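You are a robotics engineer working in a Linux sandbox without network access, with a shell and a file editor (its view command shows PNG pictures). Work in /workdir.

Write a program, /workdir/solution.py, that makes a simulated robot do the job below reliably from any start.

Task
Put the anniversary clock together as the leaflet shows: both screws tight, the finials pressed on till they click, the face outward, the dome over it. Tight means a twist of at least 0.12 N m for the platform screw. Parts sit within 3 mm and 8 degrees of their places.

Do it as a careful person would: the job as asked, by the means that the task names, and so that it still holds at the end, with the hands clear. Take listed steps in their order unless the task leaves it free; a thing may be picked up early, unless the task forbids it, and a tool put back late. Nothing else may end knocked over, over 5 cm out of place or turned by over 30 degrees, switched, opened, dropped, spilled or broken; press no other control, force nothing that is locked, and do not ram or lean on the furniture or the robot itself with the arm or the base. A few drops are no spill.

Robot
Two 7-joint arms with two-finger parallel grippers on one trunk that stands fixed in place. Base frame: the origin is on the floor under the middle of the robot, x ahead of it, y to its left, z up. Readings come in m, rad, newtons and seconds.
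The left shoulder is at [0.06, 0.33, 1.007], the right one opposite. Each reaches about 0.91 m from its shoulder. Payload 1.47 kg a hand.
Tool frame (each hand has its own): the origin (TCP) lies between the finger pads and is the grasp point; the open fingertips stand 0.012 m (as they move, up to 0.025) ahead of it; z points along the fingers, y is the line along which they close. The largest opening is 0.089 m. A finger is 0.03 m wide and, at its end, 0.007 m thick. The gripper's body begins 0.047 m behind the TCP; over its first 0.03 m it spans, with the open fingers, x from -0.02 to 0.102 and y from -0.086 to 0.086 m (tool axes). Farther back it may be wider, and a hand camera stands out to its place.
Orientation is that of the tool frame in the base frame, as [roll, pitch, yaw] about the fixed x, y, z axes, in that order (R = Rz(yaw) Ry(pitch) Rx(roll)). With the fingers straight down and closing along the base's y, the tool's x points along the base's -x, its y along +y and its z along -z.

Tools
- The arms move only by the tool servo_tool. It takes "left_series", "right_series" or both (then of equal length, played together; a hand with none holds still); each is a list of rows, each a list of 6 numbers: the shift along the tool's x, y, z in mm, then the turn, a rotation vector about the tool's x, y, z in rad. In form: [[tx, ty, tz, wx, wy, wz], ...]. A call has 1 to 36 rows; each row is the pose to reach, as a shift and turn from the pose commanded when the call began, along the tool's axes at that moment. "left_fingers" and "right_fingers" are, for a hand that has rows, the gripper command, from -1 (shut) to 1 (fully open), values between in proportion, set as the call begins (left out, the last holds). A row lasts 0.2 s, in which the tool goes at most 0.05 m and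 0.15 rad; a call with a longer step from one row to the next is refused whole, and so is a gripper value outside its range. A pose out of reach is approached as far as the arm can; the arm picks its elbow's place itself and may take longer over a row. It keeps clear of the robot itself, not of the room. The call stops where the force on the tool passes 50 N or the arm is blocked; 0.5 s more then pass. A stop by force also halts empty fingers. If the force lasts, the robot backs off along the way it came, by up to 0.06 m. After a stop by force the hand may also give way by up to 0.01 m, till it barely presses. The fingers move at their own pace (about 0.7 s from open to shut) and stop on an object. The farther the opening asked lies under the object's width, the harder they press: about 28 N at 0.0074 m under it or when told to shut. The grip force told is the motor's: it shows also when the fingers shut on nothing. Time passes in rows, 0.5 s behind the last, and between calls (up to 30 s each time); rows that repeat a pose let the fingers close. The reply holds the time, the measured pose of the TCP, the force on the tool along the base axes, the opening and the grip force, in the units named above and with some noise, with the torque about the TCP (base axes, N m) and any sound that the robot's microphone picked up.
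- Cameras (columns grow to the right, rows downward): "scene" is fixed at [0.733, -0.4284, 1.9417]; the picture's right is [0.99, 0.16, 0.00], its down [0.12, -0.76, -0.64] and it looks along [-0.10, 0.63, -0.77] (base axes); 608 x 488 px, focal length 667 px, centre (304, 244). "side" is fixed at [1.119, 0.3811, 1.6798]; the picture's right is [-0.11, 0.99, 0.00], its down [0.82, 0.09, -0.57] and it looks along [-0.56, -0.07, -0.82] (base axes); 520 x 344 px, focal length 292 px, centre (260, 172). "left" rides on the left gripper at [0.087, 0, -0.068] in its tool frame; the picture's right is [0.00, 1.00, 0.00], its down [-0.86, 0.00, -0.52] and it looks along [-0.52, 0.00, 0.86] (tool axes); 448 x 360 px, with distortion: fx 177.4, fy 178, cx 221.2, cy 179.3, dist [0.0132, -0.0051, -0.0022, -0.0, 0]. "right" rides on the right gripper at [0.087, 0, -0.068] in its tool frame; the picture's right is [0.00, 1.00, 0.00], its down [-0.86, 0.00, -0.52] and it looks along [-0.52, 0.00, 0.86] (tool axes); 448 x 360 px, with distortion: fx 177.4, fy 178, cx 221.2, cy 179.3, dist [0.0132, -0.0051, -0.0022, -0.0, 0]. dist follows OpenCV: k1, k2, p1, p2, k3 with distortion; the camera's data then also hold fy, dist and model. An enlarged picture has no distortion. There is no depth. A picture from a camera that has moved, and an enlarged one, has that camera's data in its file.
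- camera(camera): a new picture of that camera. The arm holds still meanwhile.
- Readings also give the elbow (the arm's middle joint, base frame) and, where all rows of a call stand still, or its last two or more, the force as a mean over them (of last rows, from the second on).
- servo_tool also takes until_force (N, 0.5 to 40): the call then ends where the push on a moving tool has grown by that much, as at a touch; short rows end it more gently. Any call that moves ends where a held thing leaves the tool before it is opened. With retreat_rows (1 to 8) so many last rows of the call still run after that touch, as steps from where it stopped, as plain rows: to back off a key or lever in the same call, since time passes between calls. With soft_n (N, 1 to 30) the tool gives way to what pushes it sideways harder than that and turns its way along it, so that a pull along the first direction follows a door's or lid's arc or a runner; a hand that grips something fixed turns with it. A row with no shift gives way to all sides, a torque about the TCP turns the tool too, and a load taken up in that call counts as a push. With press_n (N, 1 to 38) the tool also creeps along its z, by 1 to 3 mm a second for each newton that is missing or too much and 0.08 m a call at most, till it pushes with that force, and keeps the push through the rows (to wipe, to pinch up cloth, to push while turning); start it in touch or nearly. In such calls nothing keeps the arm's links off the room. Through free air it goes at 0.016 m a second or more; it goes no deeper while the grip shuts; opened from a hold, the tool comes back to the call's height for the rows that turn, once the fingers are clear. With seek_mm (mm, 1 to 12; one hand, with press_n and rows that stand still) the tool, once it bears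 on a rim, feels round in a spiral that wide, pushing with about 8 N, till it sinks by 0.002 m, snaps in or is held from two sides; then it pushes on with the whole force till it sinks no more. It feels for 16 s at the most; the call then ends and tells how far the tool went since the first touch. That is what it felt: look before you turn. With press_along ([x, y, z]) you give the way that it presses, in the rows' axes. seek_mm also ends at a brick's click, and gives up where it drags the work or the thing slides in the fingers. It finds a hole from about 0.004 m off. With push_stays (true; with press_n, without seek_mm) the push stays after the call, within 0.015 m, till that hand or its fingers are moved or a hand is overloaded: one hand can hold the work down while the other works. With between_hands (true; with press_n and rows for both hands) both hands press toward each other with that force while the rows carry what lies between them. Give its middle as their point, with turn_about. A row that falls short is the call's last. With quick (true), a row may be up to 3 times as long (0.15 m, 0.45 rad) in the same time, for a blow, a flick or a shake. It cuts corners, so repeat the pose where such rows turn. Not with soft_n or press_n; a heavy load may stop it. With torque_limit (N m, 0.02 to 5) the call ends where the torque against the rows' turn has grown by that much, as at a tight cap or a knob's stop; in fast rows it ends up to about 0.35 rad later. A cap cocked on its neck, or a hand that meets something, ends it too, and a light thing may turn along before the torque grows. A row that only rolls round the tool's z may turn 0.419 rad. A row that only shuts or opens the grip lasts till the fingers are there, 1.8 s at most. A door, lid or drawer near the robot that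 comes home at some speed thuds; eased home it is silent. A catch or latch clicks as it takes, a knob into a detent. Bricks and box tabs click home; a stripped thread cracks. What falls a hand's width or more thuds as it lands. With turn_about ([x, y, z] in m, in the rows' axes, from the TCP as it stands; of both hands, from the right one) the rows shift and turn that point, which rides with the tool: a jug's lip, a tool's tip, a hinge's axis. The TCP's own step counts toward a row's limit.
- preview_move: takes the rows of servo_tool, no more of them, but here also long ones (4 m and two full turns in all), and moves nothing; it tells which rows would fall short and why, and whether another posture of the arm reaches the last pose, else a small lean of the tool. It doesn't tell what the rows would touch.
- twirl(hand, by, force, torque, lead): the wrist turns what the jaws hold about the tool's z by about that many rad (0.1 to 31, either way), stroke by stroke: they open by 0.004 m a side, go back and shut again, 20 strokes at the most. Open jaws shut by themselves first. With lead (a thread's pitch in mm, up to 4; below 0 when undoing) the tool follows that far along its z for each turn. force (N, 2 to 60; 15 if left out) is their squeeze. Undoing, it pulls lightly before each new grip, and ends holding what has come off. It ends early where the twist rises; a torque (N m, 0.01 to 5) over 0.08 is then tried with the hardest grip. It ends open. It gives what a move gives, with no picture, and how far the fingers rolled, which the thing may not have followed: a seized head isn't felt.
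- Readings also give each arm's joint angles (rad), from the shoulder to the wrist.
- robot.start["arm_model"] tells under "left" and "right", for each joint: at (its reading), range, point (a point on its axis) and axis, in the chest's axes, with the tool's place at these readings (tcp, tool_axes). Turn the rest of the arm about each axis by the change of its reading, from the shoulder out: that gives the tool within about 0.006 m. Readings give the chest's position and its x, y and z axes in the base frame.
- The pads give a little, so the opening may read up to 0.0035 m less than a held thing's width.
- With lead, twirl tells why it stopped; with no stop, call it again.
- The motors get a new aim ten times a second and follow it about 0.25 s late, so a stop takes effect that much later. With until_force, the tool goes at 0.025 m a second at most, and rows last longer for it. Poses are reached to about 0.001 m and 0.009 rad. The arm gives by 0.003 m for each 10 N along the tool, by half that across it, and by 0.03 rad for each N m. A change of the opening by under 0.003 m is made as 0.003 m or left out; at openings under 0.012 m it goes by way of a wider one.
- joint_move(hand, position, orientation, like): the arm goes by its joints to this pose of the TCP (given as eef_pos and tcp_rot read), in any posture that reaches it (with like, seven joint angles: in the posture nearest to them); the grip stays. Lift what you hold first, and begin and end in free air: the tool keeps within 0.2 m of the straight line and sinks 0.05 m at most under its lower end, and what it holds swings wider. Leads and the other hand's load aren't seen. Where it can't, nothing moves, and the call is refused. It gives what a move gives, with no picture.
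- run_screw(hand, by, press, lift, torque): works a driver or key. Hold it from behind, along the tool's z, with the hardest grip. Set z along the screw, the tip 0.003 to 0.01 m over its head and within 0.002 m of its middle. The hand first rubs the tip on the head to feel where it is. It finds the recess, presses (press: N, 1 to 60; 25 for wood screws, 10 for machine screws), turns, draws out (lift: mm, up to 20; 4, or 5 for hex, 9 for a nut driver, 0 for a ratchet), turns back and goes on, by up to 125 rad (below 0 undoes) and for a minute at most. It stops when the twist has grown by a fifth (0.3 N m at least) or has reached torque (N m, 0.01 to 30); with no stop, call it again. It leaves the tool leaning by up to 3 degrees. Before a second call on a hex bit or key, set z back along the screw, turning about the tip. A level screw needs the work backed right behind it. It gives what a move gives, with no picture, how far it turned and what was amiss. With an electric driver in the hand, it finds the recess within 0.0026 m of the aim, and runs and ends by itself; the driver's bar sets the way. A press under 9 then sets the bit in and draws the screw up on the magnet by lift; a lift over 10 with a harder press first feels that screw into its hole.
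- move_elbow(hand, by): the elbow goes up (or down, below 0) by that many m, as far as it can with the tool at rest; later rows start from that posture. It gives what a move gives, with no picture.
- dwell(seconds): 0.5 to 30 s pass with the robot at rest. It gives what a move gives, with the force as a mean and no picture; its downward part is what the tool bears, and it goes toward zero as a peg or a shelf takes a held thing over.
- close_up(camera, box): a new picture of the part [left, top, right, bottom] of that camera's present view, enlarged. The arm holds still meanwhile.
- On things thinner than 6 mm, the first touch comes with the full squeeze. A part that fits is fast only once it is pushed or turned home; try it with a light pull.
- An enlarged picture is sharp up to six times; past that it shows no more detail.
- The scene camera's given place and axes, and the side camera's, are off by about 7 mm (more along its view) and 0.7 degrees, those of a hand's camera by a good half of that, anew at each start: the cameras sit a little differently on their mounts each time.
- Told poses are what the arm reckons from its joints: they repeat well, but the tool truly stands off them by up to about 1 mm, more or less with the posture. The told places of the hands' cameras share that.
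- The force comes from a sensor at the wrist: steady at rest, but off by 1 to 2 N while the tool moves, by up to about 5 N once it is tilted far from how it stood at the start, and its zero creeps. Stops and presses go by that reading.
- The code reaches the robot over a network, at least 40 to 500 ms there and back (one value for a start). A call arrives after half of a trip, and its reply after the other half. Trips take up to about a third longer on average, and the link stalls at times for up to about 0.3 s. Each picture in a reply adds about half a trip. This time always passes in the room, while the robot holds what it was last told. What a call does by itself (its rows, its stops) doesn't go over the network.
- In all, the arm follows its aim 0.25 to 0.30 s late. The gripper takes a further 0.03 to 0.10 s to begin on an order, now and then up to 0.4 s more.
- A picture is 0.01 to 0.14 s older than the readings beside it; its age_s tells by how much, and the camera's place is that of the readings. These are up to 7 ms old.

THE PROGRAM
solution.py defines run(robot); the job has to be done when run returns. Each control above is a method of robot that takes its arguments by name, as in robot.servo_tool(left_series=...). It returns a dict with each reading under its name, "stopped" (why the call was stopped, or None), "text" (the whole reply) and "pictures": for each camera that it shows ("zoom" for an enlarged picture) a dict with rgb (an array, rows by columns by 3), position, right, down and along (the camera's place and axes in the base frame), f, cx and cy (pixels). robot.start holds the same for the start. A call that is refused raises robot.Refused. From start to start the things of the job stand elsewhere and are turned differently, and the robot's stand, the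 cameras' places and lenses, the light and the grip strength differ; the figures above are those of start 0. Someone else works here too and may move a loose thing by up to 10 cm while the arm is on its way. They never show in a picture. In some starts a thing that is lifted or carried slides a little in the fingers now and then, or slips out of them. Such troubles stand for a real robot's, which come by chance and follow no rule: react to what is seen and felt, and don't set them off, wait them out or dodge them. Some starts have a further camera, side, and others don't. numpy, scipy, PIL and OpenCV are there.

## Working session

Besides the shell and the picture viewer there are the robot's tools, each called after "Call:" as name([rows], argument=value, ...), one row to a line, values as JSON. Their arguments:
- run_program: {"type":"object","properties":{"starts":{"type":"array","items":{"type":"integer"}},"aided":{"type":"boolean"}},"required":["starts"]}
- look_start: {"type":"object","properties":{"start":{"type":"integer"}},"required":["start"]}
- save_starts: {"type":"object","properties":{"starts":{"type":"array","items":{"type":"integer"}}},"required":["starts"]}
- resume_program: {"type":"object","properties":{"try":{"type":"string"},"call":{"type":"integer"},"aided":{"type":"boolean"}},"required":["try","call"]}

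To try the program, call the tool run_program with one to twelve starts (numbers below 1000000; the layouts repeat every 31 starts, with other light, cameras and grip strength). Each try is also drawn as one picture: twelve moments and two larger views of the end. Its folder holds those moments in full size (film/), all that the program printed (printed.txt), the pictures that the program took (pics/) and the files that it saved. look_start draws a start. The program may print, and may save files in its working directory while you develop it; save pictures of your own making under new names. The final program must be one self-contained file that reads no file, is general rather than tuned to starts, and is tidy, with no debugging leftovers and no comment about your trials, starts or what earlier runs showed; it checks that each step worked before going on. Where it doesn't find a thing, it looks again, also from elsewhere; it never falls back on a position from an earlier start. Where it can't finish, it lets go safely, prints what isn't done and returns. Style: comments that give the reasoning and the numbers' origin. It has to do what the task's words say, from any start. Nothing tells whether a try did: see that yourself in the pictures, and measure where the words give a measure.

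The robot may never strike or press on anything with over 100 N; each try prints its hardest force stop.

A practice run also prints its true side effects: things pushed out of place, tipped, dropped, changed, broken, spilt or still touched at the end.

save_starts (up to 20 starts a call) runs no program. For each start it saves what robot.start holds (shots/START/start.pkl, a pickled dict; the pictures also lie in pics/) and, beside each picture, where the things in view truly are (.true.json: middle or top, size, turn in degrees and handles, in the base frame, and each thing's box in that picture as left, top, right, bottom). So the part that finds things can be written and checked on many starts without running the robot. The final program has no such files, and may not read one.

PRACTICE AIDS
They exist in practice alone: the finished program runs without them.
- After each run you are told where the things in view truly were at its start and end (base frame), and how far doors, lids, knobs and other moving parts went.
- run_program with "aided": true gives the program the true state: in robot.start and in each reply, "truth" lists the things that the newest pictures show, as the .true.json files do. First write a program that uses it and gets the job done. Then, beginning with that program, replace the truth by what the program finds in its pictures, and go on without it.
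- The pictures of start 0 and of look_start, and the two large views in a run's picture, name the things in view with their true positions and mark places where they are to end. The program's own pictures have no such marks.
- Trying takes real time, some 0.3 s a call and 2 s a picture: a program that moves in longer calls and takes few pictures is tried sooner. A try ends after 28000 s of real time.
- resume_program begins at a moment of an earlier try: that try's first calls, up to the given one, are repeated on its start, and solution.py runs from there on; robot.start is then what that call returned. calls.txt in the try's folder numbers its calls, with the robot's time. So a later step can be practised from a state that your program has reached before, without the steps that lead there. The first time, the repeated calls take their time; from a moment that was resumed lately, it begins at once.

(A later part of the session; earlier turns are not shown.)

```bash
cd /workdir && ls && wc -l src/*.py dev/*.py
```

```text
dev
pics
runs
shots
solution.py
src
start0
    93 src/a_geom.py
    87 src/b_solid.py
   176 src/c_models.py
   229 src/d_vision.py
   145 src/e_arm.py
   351 src/f_world.py
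    65 src/g_find.py
   178 src/h_hands.py
   312 src/i_job.py
     7 dev/build.py
    51 dev/dbg.py
     8 dev/e1.py
    13 dev/e2.py
    17 dev/g1.py
    15 dev/g10.py
    17 dev/g2.py
    39 dev/g3.py
    12 dev/g4.py
    45 dev/g5.py
    23 dev/g6.py
    12 dev/g7.py
    23 dev/g8.py
    32 dev/g9.py
    11 dev/mont.py
    21 dev/off.py
    43 dev/p1.py
    17 dev/rect.py
    86 dev/tools.py
    74 dev/x0.py
  2202 total
```

```bash
cd /workdir && cat src/a_geom.py src/b_solid.py src/c_models.py
```

```text
import functools
import itertools

import cv2
import numpy as np
from scipy import ndimage
from scipy.spatial import ConvexHull, cKDTree
from scipy.spatial.transform import Rotation

MM = 1e-3
UP = np.array([0.0, 0.0, 1.0])
HANDS = ("left", "right")


# ---------------------------------------------------------------- poses (4 x 4 matrices)

def unit(v):
    v = np.asarray(v, float)
    return v / max(np.linalg.norm(v), 1e-12)


def norm(v):
    return float(np.linalg.norm(v))


def shift(x=0.0, y=0.0, z=0.0):
    T = np.eye(4)
    T[:3, 3] = x, y, z
    return T


def turn(x=0.0, y=0.0, z=0.0):
    """The pose turned by this rotation vector."""
    T = np.eye(4)
    T[:3, :3] = cv2.Rodrigues(np.array([x, y, z], float))[0]
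    return T


def inv(T):
    out = np.eye(4)
    out[:3, :3] = T[:3, :3].T
    out[:3, 3] = -T[:3, :3].T @ T[:3, 3]
    return out


def apply(T, points):
    return np.asarray(points, float) @ T[:3, :3].T + T[:3, 3]


def to_row(T):
    """Shift and rotation vector of a pose."""
    return np.r_[T[:3, 3], Rotation.from_matrix(T[:3, :3]).as_rotvec()]


def from_row(row):
    return shift(*row[:3]) @ turn(*row[3:])


def frame(origin, z, x):
    """The pose with this z axis and its x axis as near to x as can be."""
    z = unit(z)
    x = np.asarray(x, float) - z * (z @ x)
    x = unit(x if norm(x) > 1e-6 else np.cross(z, [0.3, 0.9, 0.1]))
    T = np.eye(4)
    T[:3] = np.c_[x, np.cross(z, x), z, origin]
    return T


def angle(a, b):
    return float(np.arctan2(norm(np.cross(a, b)), np.dot(a, b)))


def swing(a, b, share=1.0):
    """That share of the shortest turn from direction a to direction b."""
    axis = np.cross(a, b)
    if norm(axis) < 1e-9:
        axis = np.cross(a, [0.3, 0.9, 0.1])
    return turn(*(unit(axis) * angle(a, b) * share))


def level(azimuth):
    return np.array([np.cos(azimuth), np.sin(azimuth), 0.0])


def azimuth(v):
    return float(np.arctan2(v[1], v[0]))


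def upright(T):
    """T with its tilt taken out."""
    return frame(T[:3, 3], UP, swing(T[:3, 2], UP)[:3, :3] @ T[:3, 0])


# ---------------------------------------------------------------- solids made of convex pieces

BRASS, STEEL, HOLE, BLACK, BLUE, WOOD, HEAD, DIAL, OTHER, NOTHING = range(10)


class Piece:
    """A convex solid of one stuff, from points in mm."""

    def __init__(self, points, stuff):
        hull = ConvexHull(np.asarray(points, float) * MM)
        self.points = hull.points[hull.vertices]
        keep = np.unique(hull.equations.round(5), axis=0, return_index=True)[1]
        self.planes = hull.equations[keep]
        self.middle = (self.points.min(0) + self.points.max(0)) / 2
        self.radius = np.linalg.norm(self.points - self.middle, axis=1).max()
        self.stuff = stuff

    def entry(self, origin, rays):
        """How far along each ray it enters the piece (inf where it misses)."""
        out = np.full(len(rays), np.inf)
        to = self.middle - origin
        near = np.flatnonzero(to @ to - (rays @ to) ** 2 < self.radius ** 2)
        if len(near):
            slope = rays[near] @ self.planes[:, :3].T
            t = -(self.planes[:, :3] @ origin + self.planes[:, 3]) / np.where(slope == 0, 1e-12, slope)
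            enter = np.where(slope < 0, t, -np.inf).max(1)
            leave = np.where(slope >= 0, t, np.inf).min(1)
            out[near] = np.where((enter < leave) & (enter > 0), enter, np.inf)
        return out

    def distance(self, points):
        """Distance of points from the piece, negative inside (a little short off its corners)."""
        return (points @ self.planes[:, :3].T + self.planes[:, 3]).max(1)


def turned(profile, stuff=BRASS, at=(0, 0), sides=24):
    """A convex turned piece from (radius, height) pairs."""
    a = np.arange(sides) * 2 * np.pi / sides
    return Piece([(at[0] + r * np.cos(t), at[1] + r * np.sin(t), z) for r, z in profile for t in a], stuff)


def block(x, y, z, stuff=BRASS, yaw=0.0):
    """A box; a single number for an extent means from minus to plus that."""
    spans = [(-s, s) if np.isscalar(s) else s for s in (x, y, z)]
    return Piece(apply(turn(z=yaw), list(itertools.product(*spans))), stuff)


def pin(at, foot, top, radius=1.8):
    return turned([(radius, foot), (radius, top - 0.7), (radius - 0.7, top)], STEEL, at, 16)


def mouth(at, z, radius):
    """The dark opening of a hole: a film on the face at height z."""
    return turned([(radius, z - 0.04), (radius, z + 0.04)], HOLE, at, 16)


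def thinned(points, spacing):
    """One point for each cube of that size."""
    return points[np.unique(np.floor(points / spacing).astype(int), axis=0, return_index=True)[1]]


def skin(piece, spacing):
    """Points all over a piece's surface."""
    out = [piece.points]
    for a, b, c in piece.points[ConvexHull(piece.points).simplices]:
        n = int(max(norm(a - b), norm(b - c), norm(c - a)) / spacing * 1.4) + 1
        i, j = np.triu_indices(n + 1)
        out.append(a + np.outer(i, b - a) / n + np.outer(n - j, c - a) / n)
    return thinned(np.vstack(out), spacing)


class Solid:
    """Pieces that show in a picture, and clear ones that are only in the way."""

    def __init__(self, pieces, clear=(), spacing=2 * MM):
        self.pieces, self.clear, self.spacing = list(pieces), list(clear), spacing
        self.points = np.vstack([p.points for p in self.pieces + self.clear])
        self.low, self.high = self.points.min(0), self.points.max(0)
        self.middle = (self.low + self.high) / 2
        self.radius = np.linalg.norm(self.points - self.middle, axis=1).max()

    def cloud(self):
        bulk = [p for p in self.pieces + self.clear if p.stuff != HOLE]
        return thinned(np.vstack([skin(p, self.spacing) for p in bulk]), self.spacing)


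# ---------------------------------------------------------------- the kit, measured in the hand cameras' pictures
# Millimetres. A part's origin is the middle of its underside, and its z is up in the finished clock.

SIDES = (-1, 1)
ROD, ROD_TOP, PLINTH, LEDGE = 42.0, 95.4, 25.5, 16.3
ARM_PIN, ARM_TOP = 15.9, 9.7
PILLAR_HEIGHT, PLATFORM_THICK, CASE_TOP, SHANK = 65.8, 4.2, 36.0, 4.4
BOARD_THICK = 8 * MM

BASE = Solid([
    turned([(70.8, 0), (70.8, 6), (66.8, 10)], sides=96), turned([(66.8, 8), (66.8, LEDGE)], sides=64),
    turned([(58.7, LEDGE), (58.7, 23), (56.2, PLINTH)], sides=64), block(15, 15, (PLINTH, 32.5)),
    *[turned([(4, PLINTH), (4, ROD_TOP)], STEEL, (s * ROD, 0)) for s in SIDES],
    *[mouth((s * ROD, 0), ROD_TOP, 2.65) for s in SIDES]], spacing=3 * MM)

ROD_END = Solid([turned([(4, SHANK - 0.2), (4, SHANK - 0.1)], STEEL), mouth((0, 0), SHANK - 0.1, 2.65)])

PENDULUM = Solid([
    block(4.9, 4.9, (0, 7.3)), *[block(27.2, 2.75, (7.3, ARM_TOP), yaw=s * np.pi / 4) for s in SIDES],
    turned([(2.95, ARM_TOP), (2.95, 34)]), turned([(2.95, 34), (6.45, 37), (6.45, 52.8), (1.5, 58)]),
    turned([(1.5, 58), (1.5, 62.5)]),
    *[pin((x * ARM_PIN, y * ARM_PIN), ARM_TOP, 23, 1.9) for x in SIDES for y in SIDES]])

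WEIGHT = Solid([turned([(5, 0), (7.6, 2.8), (8, 5.5), (8, 10.3), (7.6, 13), (5, 15.8)]),
                mouth((0, 0), 0.9, 2.6), mouth((0, 0), 14.9, 2.6)])

PILLAR = Solid([
    turned([(6.9, 6), (6.9, PILLAR_HEIGHT - 6)]), turned([(7.9, 0), (7.9, 4), (6.4, 6.5)]),
    turned([(7.9, PILLAR_HEIGHT), (7.9, PILLAR_HEIGHT - 4), (6.4, PILLAR_HEIGHT - 6.5)]),
    mouth((0, 0), 0, 4.6), mouth((0, 0), PILLAR_HEIGHT, 4.6)])

PLATFORM = Solid([
    block(52, 14, (0, PLATFORM_THICK)), *[pin((s * 12, 0), PLATFORM_THICK, 12.5) for s in SIDES],
    *[turned([(4.6, -0.04), (4.6, PLATFORM_THICK + 0.04)], HEAD, (s * ROD, 0), 16) for s in SIDES]])

SCREW = Solid([
    turned([(1.9, 0), (2.35, 0.6), (2.35, SHANK)], HEAD), turned([(6.15, SHANK), (6.15, 5.1)], STEEL),
    turned([(4.5, 5.1), (4.5, 7.2), (3.75, 8.4)], HEAD), mouth((0, 0), 8.4, 2.85)], spacing=1.5 * MM)

# The channel for the face runs along the movement's -y side, between two stops and behind two lips.
MOVEMENT = Solid([
    block(24, 11, (0, CASE_TOP)), block(28.4, (-18, -11), (0, 3)),
    *[block((s * 21, s * 28.4), (-18, -15), (0, 21.3)) for s in SIDES],
    *[block((s * 25.6, s * 28.4), (-15, -11), (0, 21.3)) for s in SIDES],
    *[pin((s * 17, 2), CASE_TOP, 42.5) for s in SIDES]])

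FINIAL = Solid([turned([(5.85, 0), (5.85, 16.1), (2.5, 19.1)]), turned([(2.5, 19.1), (4.1, 22.5), (0.7, 31)])])

# The dial is on the face's -y side.
FACE = Solid([
    Piece([(s * x, y, z) for s in SIDES for y in (-1.5, 1.5)
           for x, z in [(23.3, 0), (24.8, 1.5), (24.8, 48.9), (13, 55.4), (0.1, 57.4)]], BRASS),
    Piece([(22 * np.cos(a), y, 27 + 22 * np.sin(a)) for a in np.arange(32) * np.pi / 16 for y in (-1.6, -1.4)], DIAL)])

DOME = Solid(
    [turned([(9.5, 193.6), (11, 192), (11, 180), (7, 175.3)]), turned([(7, 175.3), (14.5, 171.5), (14.5, 170)]),
     *[Piece([(r * np.cos(t), r * np.sin(t), z) for t in (a, a + np.pi / 16) for r in (62.5, 63.7) for z in (0, 5.4)],
             BRASS) for a in np.arange(32) * np.pi / 16]],
    [turned([(63.5, 0), (63.5, 130), (57, 147), (42, 161), (22, 169), (8, 171)], OTHER)], 4 * MM)


def handle(profile, stuff):
    """A piece of the screwdriver's handle, whose section is a rounded oblong."""
    a = np.arange(32) * np.pi / 16
    ring = np.c_[np.cos(a), np.sin(a)]
    ring *= [0.92, 1] / (np.abs(ring) ** 2.8).sum(1, keepdims=True) ** (1 / 2.8)
    return Piece([(r * x, r * y, z) for r, z in profile for x, y in ring], stuff)


# Its origin is its point. The shaft mirrors its surroundings and has no edges to trust; the yellow counts as brass.
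BLADE = Solid([turned([(0.1, 0), (2.4, 3.9), (2.85, 7), (2.85, 16)], BLACK)])
SCREWDRIVER = Solid([
    *BLADE.pieces, turned([(3, 16), (3, 44)], OTHER), handle([(12, 44), (14.4, 48.5), (13.2, 55)], BRASS),
    handle([(13.2, 55), (15.9, 64), (17.3, 86.5)], BLACK), handle([(17.3, 86.5), (13.1, 92), (5, 95)], BRASS)])


def board(fixtures):
    """A blue board, with its origin in the middle of its top; x runs to the right as the robot sees it."""
    solid = Solid([block(135, 130, (-0.1, 0), BLUE), block(135, 130, (-8, -0.1), OTHER), *fixtures])
    # Its flat top counts as ground; only the rim and the fixtures are obstacles.
    top = skin(solid.pieces[0], 2 * MM)
    solid.cloud = np.vstack([top[(np.abs(top[:, :2]) > [0.133, 0.128]).any(1)], Solid(fixtures).cloud])
    return solid


LEFT_BOARD = board([
    *[turned([(1.8, 0), (1.8, 8)], WOOD, (x, -90), 8) for x in (-90, -40, 10, 60)],
    *[block((x - 4, x + 4), (55, 95), (0, 9.5), WOOD) for x in (-75, -15)],
    block((68.5, 101.5), 16.5, (0, 7), WOOD), block((55, 95), (80, 90), (0, 9), WOOD)])

RIGHT_BOARD = board([
    *[turned([(1.8, 0), (1.8, 6)], WOOD, (100, y), 8) for y in (40, 95)],
    *[turned([(8, 0), (8, 12.4)], WOOD, (x, -100)) for x in (60, 105)],
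    *[block((-104, -14), (y - 2.5, y + 2.5), (0, 7), WOOD) for y in (-70, -110)]])

# An A3 sheet that leans back on its easel; the origin is the middle of its lower edge.
LEAFLET = Solid([Piece([(x, y, z) for x in (-213, 213) for y, z in ((0, 0), (190, 0), (130, 270), (140, 270))], OTHER)],
                spacing=8 * MM)


# ---------------------------------------------------------------- the hand

CAMERA_MOUNT = frame([0.0865, 0, -0.0676], [-0.517, 0, 0.856], [0, 1, 0])
FULL_OPENING = 0.089
FINGER_HALF, FINGER_CORNER = 15.7, 3.5


def fingertip(opening):
    """How far the tips stand ahead of the TCP: 12 mm when open, and they swing on links of 55 mm."""
    return 0.012 + np.sqrt(0.055 ** 2 - (opening / 2 - 0.009) ** 2) - 0.042


def finger_plate(half, y, z, corner):
    arc = np.linspace(0, np.pi / 2, 4)
    rim = [(half - corner + corner * np.cos(a), z[1] - corner + corner * np.sin(a)) for a in arc] + [(half, z[0])]
    return Piece([(s * x, side, height) for s in SIDES for x, height in rim for side in y], BLACK)


@functools.lru_cache(maxsize=64)
def _fingers(tenths):
    h, tip = tenths / 20, fingertip(tenths * 1e-4) / MM
    return Solid([piece for s in SIDES for piece in (
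        finger_plate(14.7, (s * h, s * (h + 2.1)), (tip - 38, tip - 1.4), 3),
        finger_plate(FINGER_HALF, (s * (h + 2.1), s * (h + 7)), (tip - 38, tip), 4),
        finger_plate(7.8, (s * (h + 7), s * (h + 13.9)), (tip - 50, tip - 8.7), 5),
        block(14, (s * (h + 1), s * (h + 22)), (tip - 62, tip - 32), OTHER))] + [block(32, 54, (-100, -47), OTHER)])


def fingers(opening):
    """The fingers as they show in a picture (pad, plate, boss and joint), and the body behind them."""
    return _fingers(round(opening * 1e4))


def hand_boxes(opening, gap=None):
    """Low and high corners of boxes round the hand's +y half; the fingers come first.

    With gap, the fingers' boxes cover all openings from that one up.
    """
    h, tip = opening / 2 / MM, fingertip(opening if gap is None else gap) / MM
    inner = h if gap is None else gap / 2 / MM
    return np.array([
        [(-FINGER_HALF, inner, tip - 41), (FINGER_HALF, h + 7, tip)],
        [(-8, inner, tip - 41), (8, h + 14, tip - 8.7)],
        [(-15, inner, tip - 70), (15, h + 20, tip - 39)],
        [(-14, h + 20, tip - 75), (14, h + 36, tip - 50)],
        [(-9, h + 36, -100), (9, h + 53, tip - 60)],
        [(-28, -54, -100), (34, 54, -47)],          # body
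        [(-42, -54, -290), (42, 54, -100)],         # body and wrist
        [(-59, -19, -125), (-28, 19, -80)],         # connector
        [(66, -26, -102), (118, 26, -55)],          # camera
        [(34, -14, -130), (90, 14, -85)]]) * MM     # its bracket


def box_gaps(points, boxes, rounded=0):
    """The least distance of the points from each box; the first so many boxes have a finger's round corners."""
    if not len(points):
        return np.full(len(boxes), 1.0)
    over = np.abs(points[None] - boxes.mean(1)[:, None]) - np.diff(boxes, axis=1) / 2
    r = FINGER_CORNER * MM
    x, z = over[:rounded, :, 0] + r, over[:rounded, :, 2] + r
    over[:rounded, :, 0] = np.hypot(np.maximum(x, 0), np.maximum(z, 0)) + np.minimum(np.maximum(x, z), 0) - r
    over[:rounded, :, 2] = -1
    outside = np.maximum(over, 0)
    return (np.sqrt(np.einsum("bpk,bpk->bp", outside, outside)) + np.minimum(over.max(2), 0)).min(1)


def hand_corners(boxes):
    """The points of the hand that could touch a flat top first."""
    (_, inner, _), (half, outer, tip) = boxes[0]
    r = FINGER_CORNER * MM
    tips = [(s * (half - r + r * np.cos(a)), y, tip - r + r * np.sin(a))
            for s in SIDES for y in (inner, outer) for a in np.linspace(0, np.pi / 2, 5)]
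    points = np.vstack([tips] + [list(itertools.product(*box.T)) for box in boxes[1:]])
    return np.vstack([points, points * [1, -1, 1]])
```

```bash
cd /workdir && cat src/d_vision.py src/e_arm.py
```

```text
# ---------------------------------------------------------------- pictures and fitting solids to them

class View:
    """An undistorted picture. told is the camera's pose as the robot gives it; eye.offset corrects it."""

    def __init__(self, picture, eye, hidden_by=()):
        self.eye, self.hidden_by = eye, list(hidden_by)
        self.f, self.centre = picture["f"], np.array([picture["cx"], picture["cy"]])
        self.told = frame(picture["position"], picture["along"], np.asarray(picture["right"], float))
        self.tool, self.rgb = self.told @ inv(CAMERA_MOUNT), picture["rgb"]
        self.size = np.array(self.rgb.shape[1::-1])
        self.smooth = cv2.GaussianBlur(self.rgb.astype(np.float32), (0, 0), 0.8)
        r, g, b = cv2.split(self.smooth)
        # Ratios, so that shade leaves the two hues alone; the constants keep near-black quiet.
        self.tones = cv2.merge([(g - b) / (g + b + 16), np.log(g + 16) / 4, (r - g) / (r + g + 16)])

    @property
    def pose(self):
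        return self.told @ self.eye.offset

    def pixels(self, points):
        """Pixels of points that are given in the camera's frame."""
        return self.centre + self.f * points[..., :2] / np.maximum(points[..., 2:], 1e-3)

    def project(self, points):
        return self.pixels(apply(inv(self.pose), points))

    def rays(self, pixels):
        d = np.c_[(np.atleast_2d(pixels) - self.centre) / self.f, np.ones(len(np.atleast_2d(pixels)))]
        return d / np.linalg.norm(d, axis=1, keepdims=True) @ self.pose[:3, :3].T

    def on_plane(self, pixels, z):
        rays, origin = self.rays(pixels), self.pose[:3, 3]
        return origin + rays * ((z - origin[2]) / np.minimum(rays[:, 2:], -1e-6))

    def inside(self, pixels, margin=0):
        return ((pixels >= margin) & (pixels <= self.size - 1 - margin)).all(-1)


class Eye:
    """How a camera truly sits on its mount."""

    def __init__(self):
        self.offset = np.eye(4)


def first_hits(view, pixels, placed):
    """For each pixel the nearest of the (solid, pose) pairs' pieces: its running number, stuff and distance."""
    rays, origin = view.rays(pixels), view.pose[:3, 3]
    depth, stuff = [np.full(len(rays), 1e3)], [NOTHING]
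    for solid, T in placed:
        local_origin, local_rays = apply(inv(T), origin), rays @ T[:3, :3]
        # A countersunk mouth lies a little inside its piece, and still shows.
        depth += [p.entry(local_origin, local_rays) - 2 * MM * (p.stuff == HOLE) for p in solid.pieces]
        stuff += [p.stuff for p in solid.pieces]
    nearest = np.argmin(depth, axis=0)
    return nearest - 1, np.array(stuff)[nearest], np.min(depth, axis=0)


def outline(view, solid, T, others, spacing):
    """Visible points on the borders of a solid's pieces: place, outward normal, stuff within and without."""
    to_camera = inv(view.pose) @ T
    places, normals, owners = [], [], []
    for k, piece in enumerate(solid.pieces):
        uv = view.pixels(apply(to_camera, piece.points))
        ring = cv2.convexHull(uv.astype(np.float32), returnPoints=False)[:, 0]
        after = np.roll(ring, -1)
        sides = uv[after] - uv[ring]
        lengths = np.maximum(np.hypot(*sides.T), 1e-9)
        ends = np.cumsum(lengths)
        s = np.linspace(0, ends[-1], int(np.clip(ends[-1] / spacing, 8, 400)), endpoint=False) + 0.5
        i = np.minimum(np.searchsorted(ends, s), len(ring) - 1)
        share = (1 - (ends[i] - s) / lengths[i])[:, None]
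        places.append(piece.points[ring[i]] * (1 - share) + piece.points[after[i]] * share)
        normals.append(sides[i, ::-1] * [1, -1] / lengths[i, None])
        owners.append(np.full(len(s), k))
    places, normals, owners = np.vstack(places), np.vstack(normals), np.concatenate(owners)
    uv = view.pixels(apply(to_camera, places))
    keep = view.inside(uv, 3)
    places, normals, owners, uv = places[keep], normals[keep], owners[keep], uv[keep]
    n = len(uv)
    piece, stuff, depth = first_hits(view, np.vstack([uv - normals, uv + 2 * normals]),
                                     [(solid, T), *others, *view.hidden_by])
    foreign_in_front = (piece[n:] >= len(solid.pieces)) & (depth[n:] < depth[:n] + 2 * MM)
    shows = (stuff[:n] != stuff[n:]) | (depth[n:] > depth[:n] + 6 * MM) & (piece[n:] >= len(solid.pieces))
    keep = (piece[:n] == owners) & shows & (stuff[:n] != OTHER) & ~foreign_in_front
    return places[keep], normals[keep], stuff[:n][keep], stuff[n:][keep]


def edge_strength(change, within, without):
    """How well each outward change of (yellow, light, red) suits a border between these stuffs."""
    yellow, light, red = change[..., 0], change[..., 1], change[..., 2]
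    any_change = np.sqrt(yellow ** 2 + light ** 2 + red ** 2)
    within, without = within[:, None], without[:, None]
    return np.select(
        [within == without, within == HOLE, without == HOLE, within == BRASS, within == BLACK, within == BLUE,
         without == BRASS, (within == WOOD) & (without == BLUE)],
        [any_change / 2, light, -light, -yellow, light, yellow, yellow, -yellow], any_change)


def changes_across(image, uv, normals, steps):
    """How the image changes along each normal at these steps (pixels), as a mean of three lanes."""
    steps = np.r_[steps[0] - 1, steps, steps[-1] + 1]
    profile = 0
    for aside in (-1.2, 0, 1.2):
        at = (uv + aside * normals[:, ::-1] * [1, -1])[:, None] + steps[:, None] * normals[:, None]
        profile = profile + cv2.remap(image, at.astype(np.float32), None, cv2.INTER_LINEAR,
                                      borderMode=cv2.BORDER_REPLICATE) / 3
    return profile[:, 2:] - profile[:, :-2]


def best_peak(strength, steps, merit):
    """Place (to a fraction of a step) and height of each row's peak of highest merit."""
    a, b, c = strength[:, :-2], strength[:, 1:-1], strength[:, 2:]
    merit = np.where((b >= a) & (b > c), merit[:, 1:-1], 0)
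    i, k = np.arange(len(strength)), merit.argmax(1)
    a, b, c = a[i, k], b[i, k], c[i, k]
    fine = np.clip(0.5 * (a - c) / np.minimum(a - 2 * b + c, -1e-9), -0.5, 0.5)
    return steps[1:-1][k] + fine, np.where(merit[i, k] > 0, b, 0)


def find_edges(view, uv, normals, within, without, reach):
    """Offset (pixels, along the normal) and strength of the likeliest edge within reach of each point."""
    steps = np.arange(-reach - 1, reach + 2.0)
    strength = edge_strength(changes_across(view.tones, uv, normals, steps), within, without)
    # Strong edges count alike (0.08 is a clear one), so that of two the nearer is taken.
    offset, strength = best_peak(strength, steps, np.tanh(strength / 0.08) * np.exp(-0.8 * (steps / reach) ** 2))
    # Ratios draw a blurred edge toward its dark side, so its exact place is taken from the plain
    # colours: for brass from the blue, of which brass has little in light and shade alike.
    steps = np.arange(-3.0, 4.0)
    change = changes_across(view.smooth, uv + offset[:, None] * normals, normals, steps)
    plain = np.where(((within == BRASS) & (without != BRASS))[:, None], change[..., 2], np.linalg.norm(change, axis=2))
    fine, height = best_peak(plain, steps, plain)
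    return offset + np.where(height > 4, fine, 0), strength


def edge_equations(view, T, border, reach):
    """Residuals, weights and their derivatives by the solid's pose and by the camera's offset."""
    places, normals, within, without = border
    to_camera = inv(view.pose) @ T
    P = apply(to_camera, places)
    uv = view.pixels(P)
    offset, strength = find_edges(view, uv, normals, within, without, reach)
    slope = np.c_[normals, -((uv - view.centre) * normals).sum(1) / view.f] * view.f / P[:, 2:]
    local = slope @ to_camera[:3, :3]
    weight = np.clip((strength - 0.012) / 0.04, 0, 1)
    return offset, weight, np.c_[local, np.cross(places, local)], -np.c_[slope, np.cross(P, slope)]


def pixels_per_metre(view, point):
    return view.f / max(apply(inv(view.pose), point)[2], 0.02)


def belief(doubt, axes=np.eye(4)):
    """Inverse covariance of a solid's pose, from doubts (m, rad) in axes that are given in the solid's frame."""
    R, p = axes[:3, :3].T, axes[:3, 3]
    A = np.block([[R, R @ np.cross(np.eye(3), p).T], [np.zeros((3, 3)), R]]) / np.asarray(doubt)[:, None]
    return A.T @ A


FREE = belief([0.005, 0.005, 0.005, 0.3, 0.3, 0.3])
FLAT = belief([0.005, 0.005, 0.005, 1e-3, 1e-3, 0.3])


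def weighed_edges(view, T, solid, border, reach, progress):
    """Edge equations of one view, looking less far for edges as the fit goes on.

    All points of a view err together by about 0.06 mm or 0.2 pixels, however many there are.
    """
    scale = pixels_per_metre(view, apply(T, solid.middle))
    far = max(reach * scale, 3)
    span = int(min(far * (3 / far) ** progress, 40))
    offset, weight, by_pose, by_eye = edge_equations(view, T, border, span)
    found = (np.abs(offset) < max(1.5, 0.25 * MM * scale)) & (weight > 0.15)
    weight = weight / (1 + (offset / (0.3 * span)) ** 2) * 2 / (max(len(weight), 40) * max(0.2, 6e-5 * scale) ** 2)
    return offset, weight, by_pose, by_eye, found


def fit(solid, T, views, prior=FREE, others=(), reach=3 * MM, rounds=4, spacing=5):
    """Move a solid from T till its outline lies on the edges in the views.

    Returns the pose, and the share of the outline that has an edge under it.
    """
    guess, share = T, 0.0
    for k in range(rounds):
        borders = [(v, outline(v, solid, T, others, spacing)) for v in views]
        borders = [(v, b) for v, b in borders if len(b[0]) > 3]
        if not borders:
            return T, 0.0
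        for _ in range(3):
            H, g, hits = prior.copy(), -prior @ to_row(inv(guess) @ T), []
            for view, border in borders:
                offset, weight, J, _, found = weighed_edges(view, T, solid, border, reach, k / max(rounds - 1, 1))
                H += J.T @ (J * weight[:, None])
                g += J.T @ (weight * offset)
                hits.append(found)
            T = T @ from_row(np.linalg.solve(H, g))
            share = float(np.concatenate(hits).mean())
    return T, share


def calibrate(eye, sightings, reach, rounds=6):
    """Fit the camera's offset on its mount together with the poses of things that it saw.

    sightings: [solid, pose, views, prior] each; the poses are updated in place.
    """
    guesses, n = [s[1] for s in sightings], 6 * len(sightings)
    mount = belief([0.004, 0.004, 0.004, 0.007, 0.007, 0.007])
    for k in range(rounds):
        H, g = np.zeros((n + 6, n + 6)), np.zeros(n + 6)
        H[n:, n:], g[n:] = mount, -mount @ to_row(eye.offset)
        for i, (solid, T, views, prior) in enumerate(sightings):
            own = np.arange(6 * i, 6 * i + 6)
            both = np.r_[own, n:n + 6]
            H[np.ix_(own, own)] += prior
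            g[own] -= prior @ to_row(inv(guesses[i]) @ T)
            for view in views:
                border = outline(view, solid, T, (), 6)
                if len(border[0]) > 3:
                    offset, weight, by_pose, by_eye, _ = weighed_edges(view, T, solid, border, reach, k / (rounds - 1))
                    J = np.c_[by_pose, by_eye]
                    H[np.ix_(both, both)] += J.T @ (J * weight[:, None])
                    g[both] += J.T @ (weight * offset)
        steps = np.linalg.solve(H, g).reshape(-1, 6)
        for sighting, step in zip(sightings, steps):
            sighting[1] = sighting[1] @ from_row(step)
        eye.offset = eye.offset @ from_row(steps[-1])


# ---------------------------------------------------------------- the arms

ARM_SPAN = 0.636    # shoulder to wrist with the elbow nearly straight (0.649 at the very most)
WRIST_LIMIT = 2.85  # the last joint stops a little short of half a turn to each side
STICK = 0.3 * MM    # scatter of the tool round its commanded place, as the joints stick


class Trouble(Exception):
    """A step did not work; the caller looks again and tries anew."""


def cross(a, b):
    return np.stack([a[..., 1] * b[..., 2] - a[..., 2] * b[..., 1], a[..., 2] * b[..., 0] - a[..., 0] * b[..., 2],
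                     a[..., 0] * b[..., 1] - a[..., 1] * b[..., 0]], -1)


def lengths(v):
    return np.sqrt((v * v).sum(-1))


class Arm:
    def __init__(self, link, name):
        self.link, self.name, self.eye = link, name, Eye()
        self.shoulder = np.array(link.reply["chest position"]) + [0.06, 0.33 if name == "left" else -0.33, 0]
        self.held = None    # (thing, its pose in the tool frame)
        self.aim, self.doubt = self.pose, STICK ** 2

    def reading(self, key):
        return np.array(self.link.reply[f"{self.name}_{key}"], float)

    @property
    def pose(self):
        T = shift(*self.reading("eef_pos"))
        T[:3, :3] = Rotation.from_euler("xyz", self.reading("tcp_rot")).as_matrix()
        return T

    @property
    def opening(self):
        return float(np.clip(self.reading("gripper_width"), 0, FULL_OPENING))

    # The wrist's last two axes cross 247 mm behind the TCP, and the forearm ends 76 mm aside from there.
    def wrist(self, T):
        z = T[..., :3, 2]
        hub = T[..., :3, 3] - 0.247 * z
        aside = hub - self.shoulder
        aside = aside - z * (aside * z).sum(-1, keepdims=True)
        return hub - 0.076 * aside / np.maximum(lengths(aside), 1e-6)[..., None]

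    def neutral_x(self, position, z):
        """Where the tool's x points with the last joint at zero: away from the shoulder, swung along with z."""
        out = (position - 0.247 * z - self.shoulder) * [1, 1, 0]
        out = out / lengths(out)[..., None]
        return out - (z - UP) * ((out * z).sum(-1) / np.maximum(1 - z[..., 2], 1e-6))[..., None]

    def twist(self, T):
        z, x = T[..., :3, 2], T[..., :3, 0]
        u = self.neutral_x(T[..., :3, 3], z)
        return np.arctan2((cross(u, x) * z).sum(-1), (u * x).sum(-1))

    def strain(self, T, slack=0):
        """How awkward each pose is for this arm; infinite where it can't be taken.

        Plans keep off the limits; slack (up to 1) gives that margin back, for poses that came out a little off.
        """
        wrist, twist = self.wrist(T), np.abs(self.twist(T))
        span, out = lengths(wrist - self.shoulder), lengths((wrist - self.shoulder)[..., :2])
        inward = -(T[..., :2, 2] * (wrist - self.shoulder)[..., :2]).sum(-1) / out
        possible = ((span < ARM_SPAN + 0.008 * slack) & (out > 0.19 - 0.02 * slack) & (twist < WRIST_LIMIT + 0.1 * slack)
                    & (inward < 0.8 + 0.1 * slack) & (T[..., 2, 2] < 0.1 + 0.1 * slack))
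        return np.where(possible, np.maximum(span - 0.6, 0) * 12 + 0.08 * twist + np.maximum(twist - 2.3, 0)
                        + np.maximum(0.26 - out, 0) * 10 + np.maximum(inward, 0), np.inf)

    def posed(self, position, z, twist):
        position, z = np.asarray(position, float), unit(z)
        return frame(position, z, self.neutral_x(position, z)) @ turn(z=twist)

    def between(self, A, B, step=0.04):
        """Poses from A to B, turning the way round that the last joint allows; none more than 0.14 rad apart."""
        a, b, way = self.twist(A), self.twist(B), norm(A[:3, 3] - B[:3, 3])
        n = int(np.ceil(max(way / step, (angle(A[:3, 2], B[:3, 2]) + abs(a - b) + 2.5 * way) / 0.135, 1)))
        while True:
            poses = [self.posed(A[:3, 3] + (B[:3, 3] - A[:3, 3]) * s,
                                swing(A[:3, 2], B[:3, 2], s)[:3, :3] @ A[:3, 2], a + (b - a) * s)
                     for s in np.arange(1, n + 1) / n]
            if all(np.trace(P[:3, :3].T @ Q[:3, :3]) > 1 + 2 * np.cos(0.14) for P, Q in zip([A] + poses, poses)):
                return poses
            n += 2

    def play(self, poses, opening=None, **options):
        """Go through the poses. Returns why the arm stopped short, or None.

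        Rows count from the commanded pose, which isn't told. The tool scatters round it, so it is carried
        on from call to call and drawn toward each reading: the more, the longer the way that led there.
        """
        poses = list(poses)
        if opening is not None:
            options[f"{self.name}_fingers"] = float(np.clip(2 * opening / FULL_OPENING - 1, -1, 1))
        while poses:
            here, doubt, rows = inv(self.aim), self.doubt, []
            while poses and len(rows) < 36:
                row = to_row(here @ poses[0])
                if rows and norm(row[3:]) > 2.6:
                    break
                rows.append([float(v) for v in row * [1000, 1000, 1000, 1, 1, 1]])
                last = poses.pop(0)
            why = self.use("servo_tool", **{f"{self.name}_series": rows}, **options)
            if why:
                return why
            off = to_row(inv(last) @ self.pose)
            if "press_n" not in options and norm(off[:3]) < 3 * MM:
                doubt += (0.003 * norm((here @ last)[:3, 3])) ** 2 + 1e-8
                trust = doubt / (doubt + STICK ** 2)
                self.aim, self.doubt = last @ from_row(off * np.repeat([trust, 0.35], 3)), (1 - trust) * doubt
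        return None

    def use(self, tool, **arguments):
        why = self.link.call(tool, **arguments)
        self.aim, self.doubt = self.pose, STICK ** 2
        return why

    def go(self, *stations, opening=None, step=0.04, **options):
        poses = [self.aim]
        for T in stations:
            poses += self.between(poses[-1], T, step)
        return self.play(poses[1:] + poses[-1:], opening, **options)

    def grip(self, opening):
        self.play([self.aim], opening)


class Link:
    """The robot, and the newest readings that it gave."""

    def __init__(self, robot):
        self.robot, self.reply = robot, robot.start

    def call(self, tool, **arguments):
        """Run a tool that moves; returns why it ended early, or None."""
        try:
            self.reply = getattr(self.robot, tool)(**arguments)
        except self.robot.Refused as refusal:
            raise Trouble(f"{tool} was refused: {refusal}")
        return self.reply["stopped"] or next((key for key in self.reply if "out of reach" in key), None)
```

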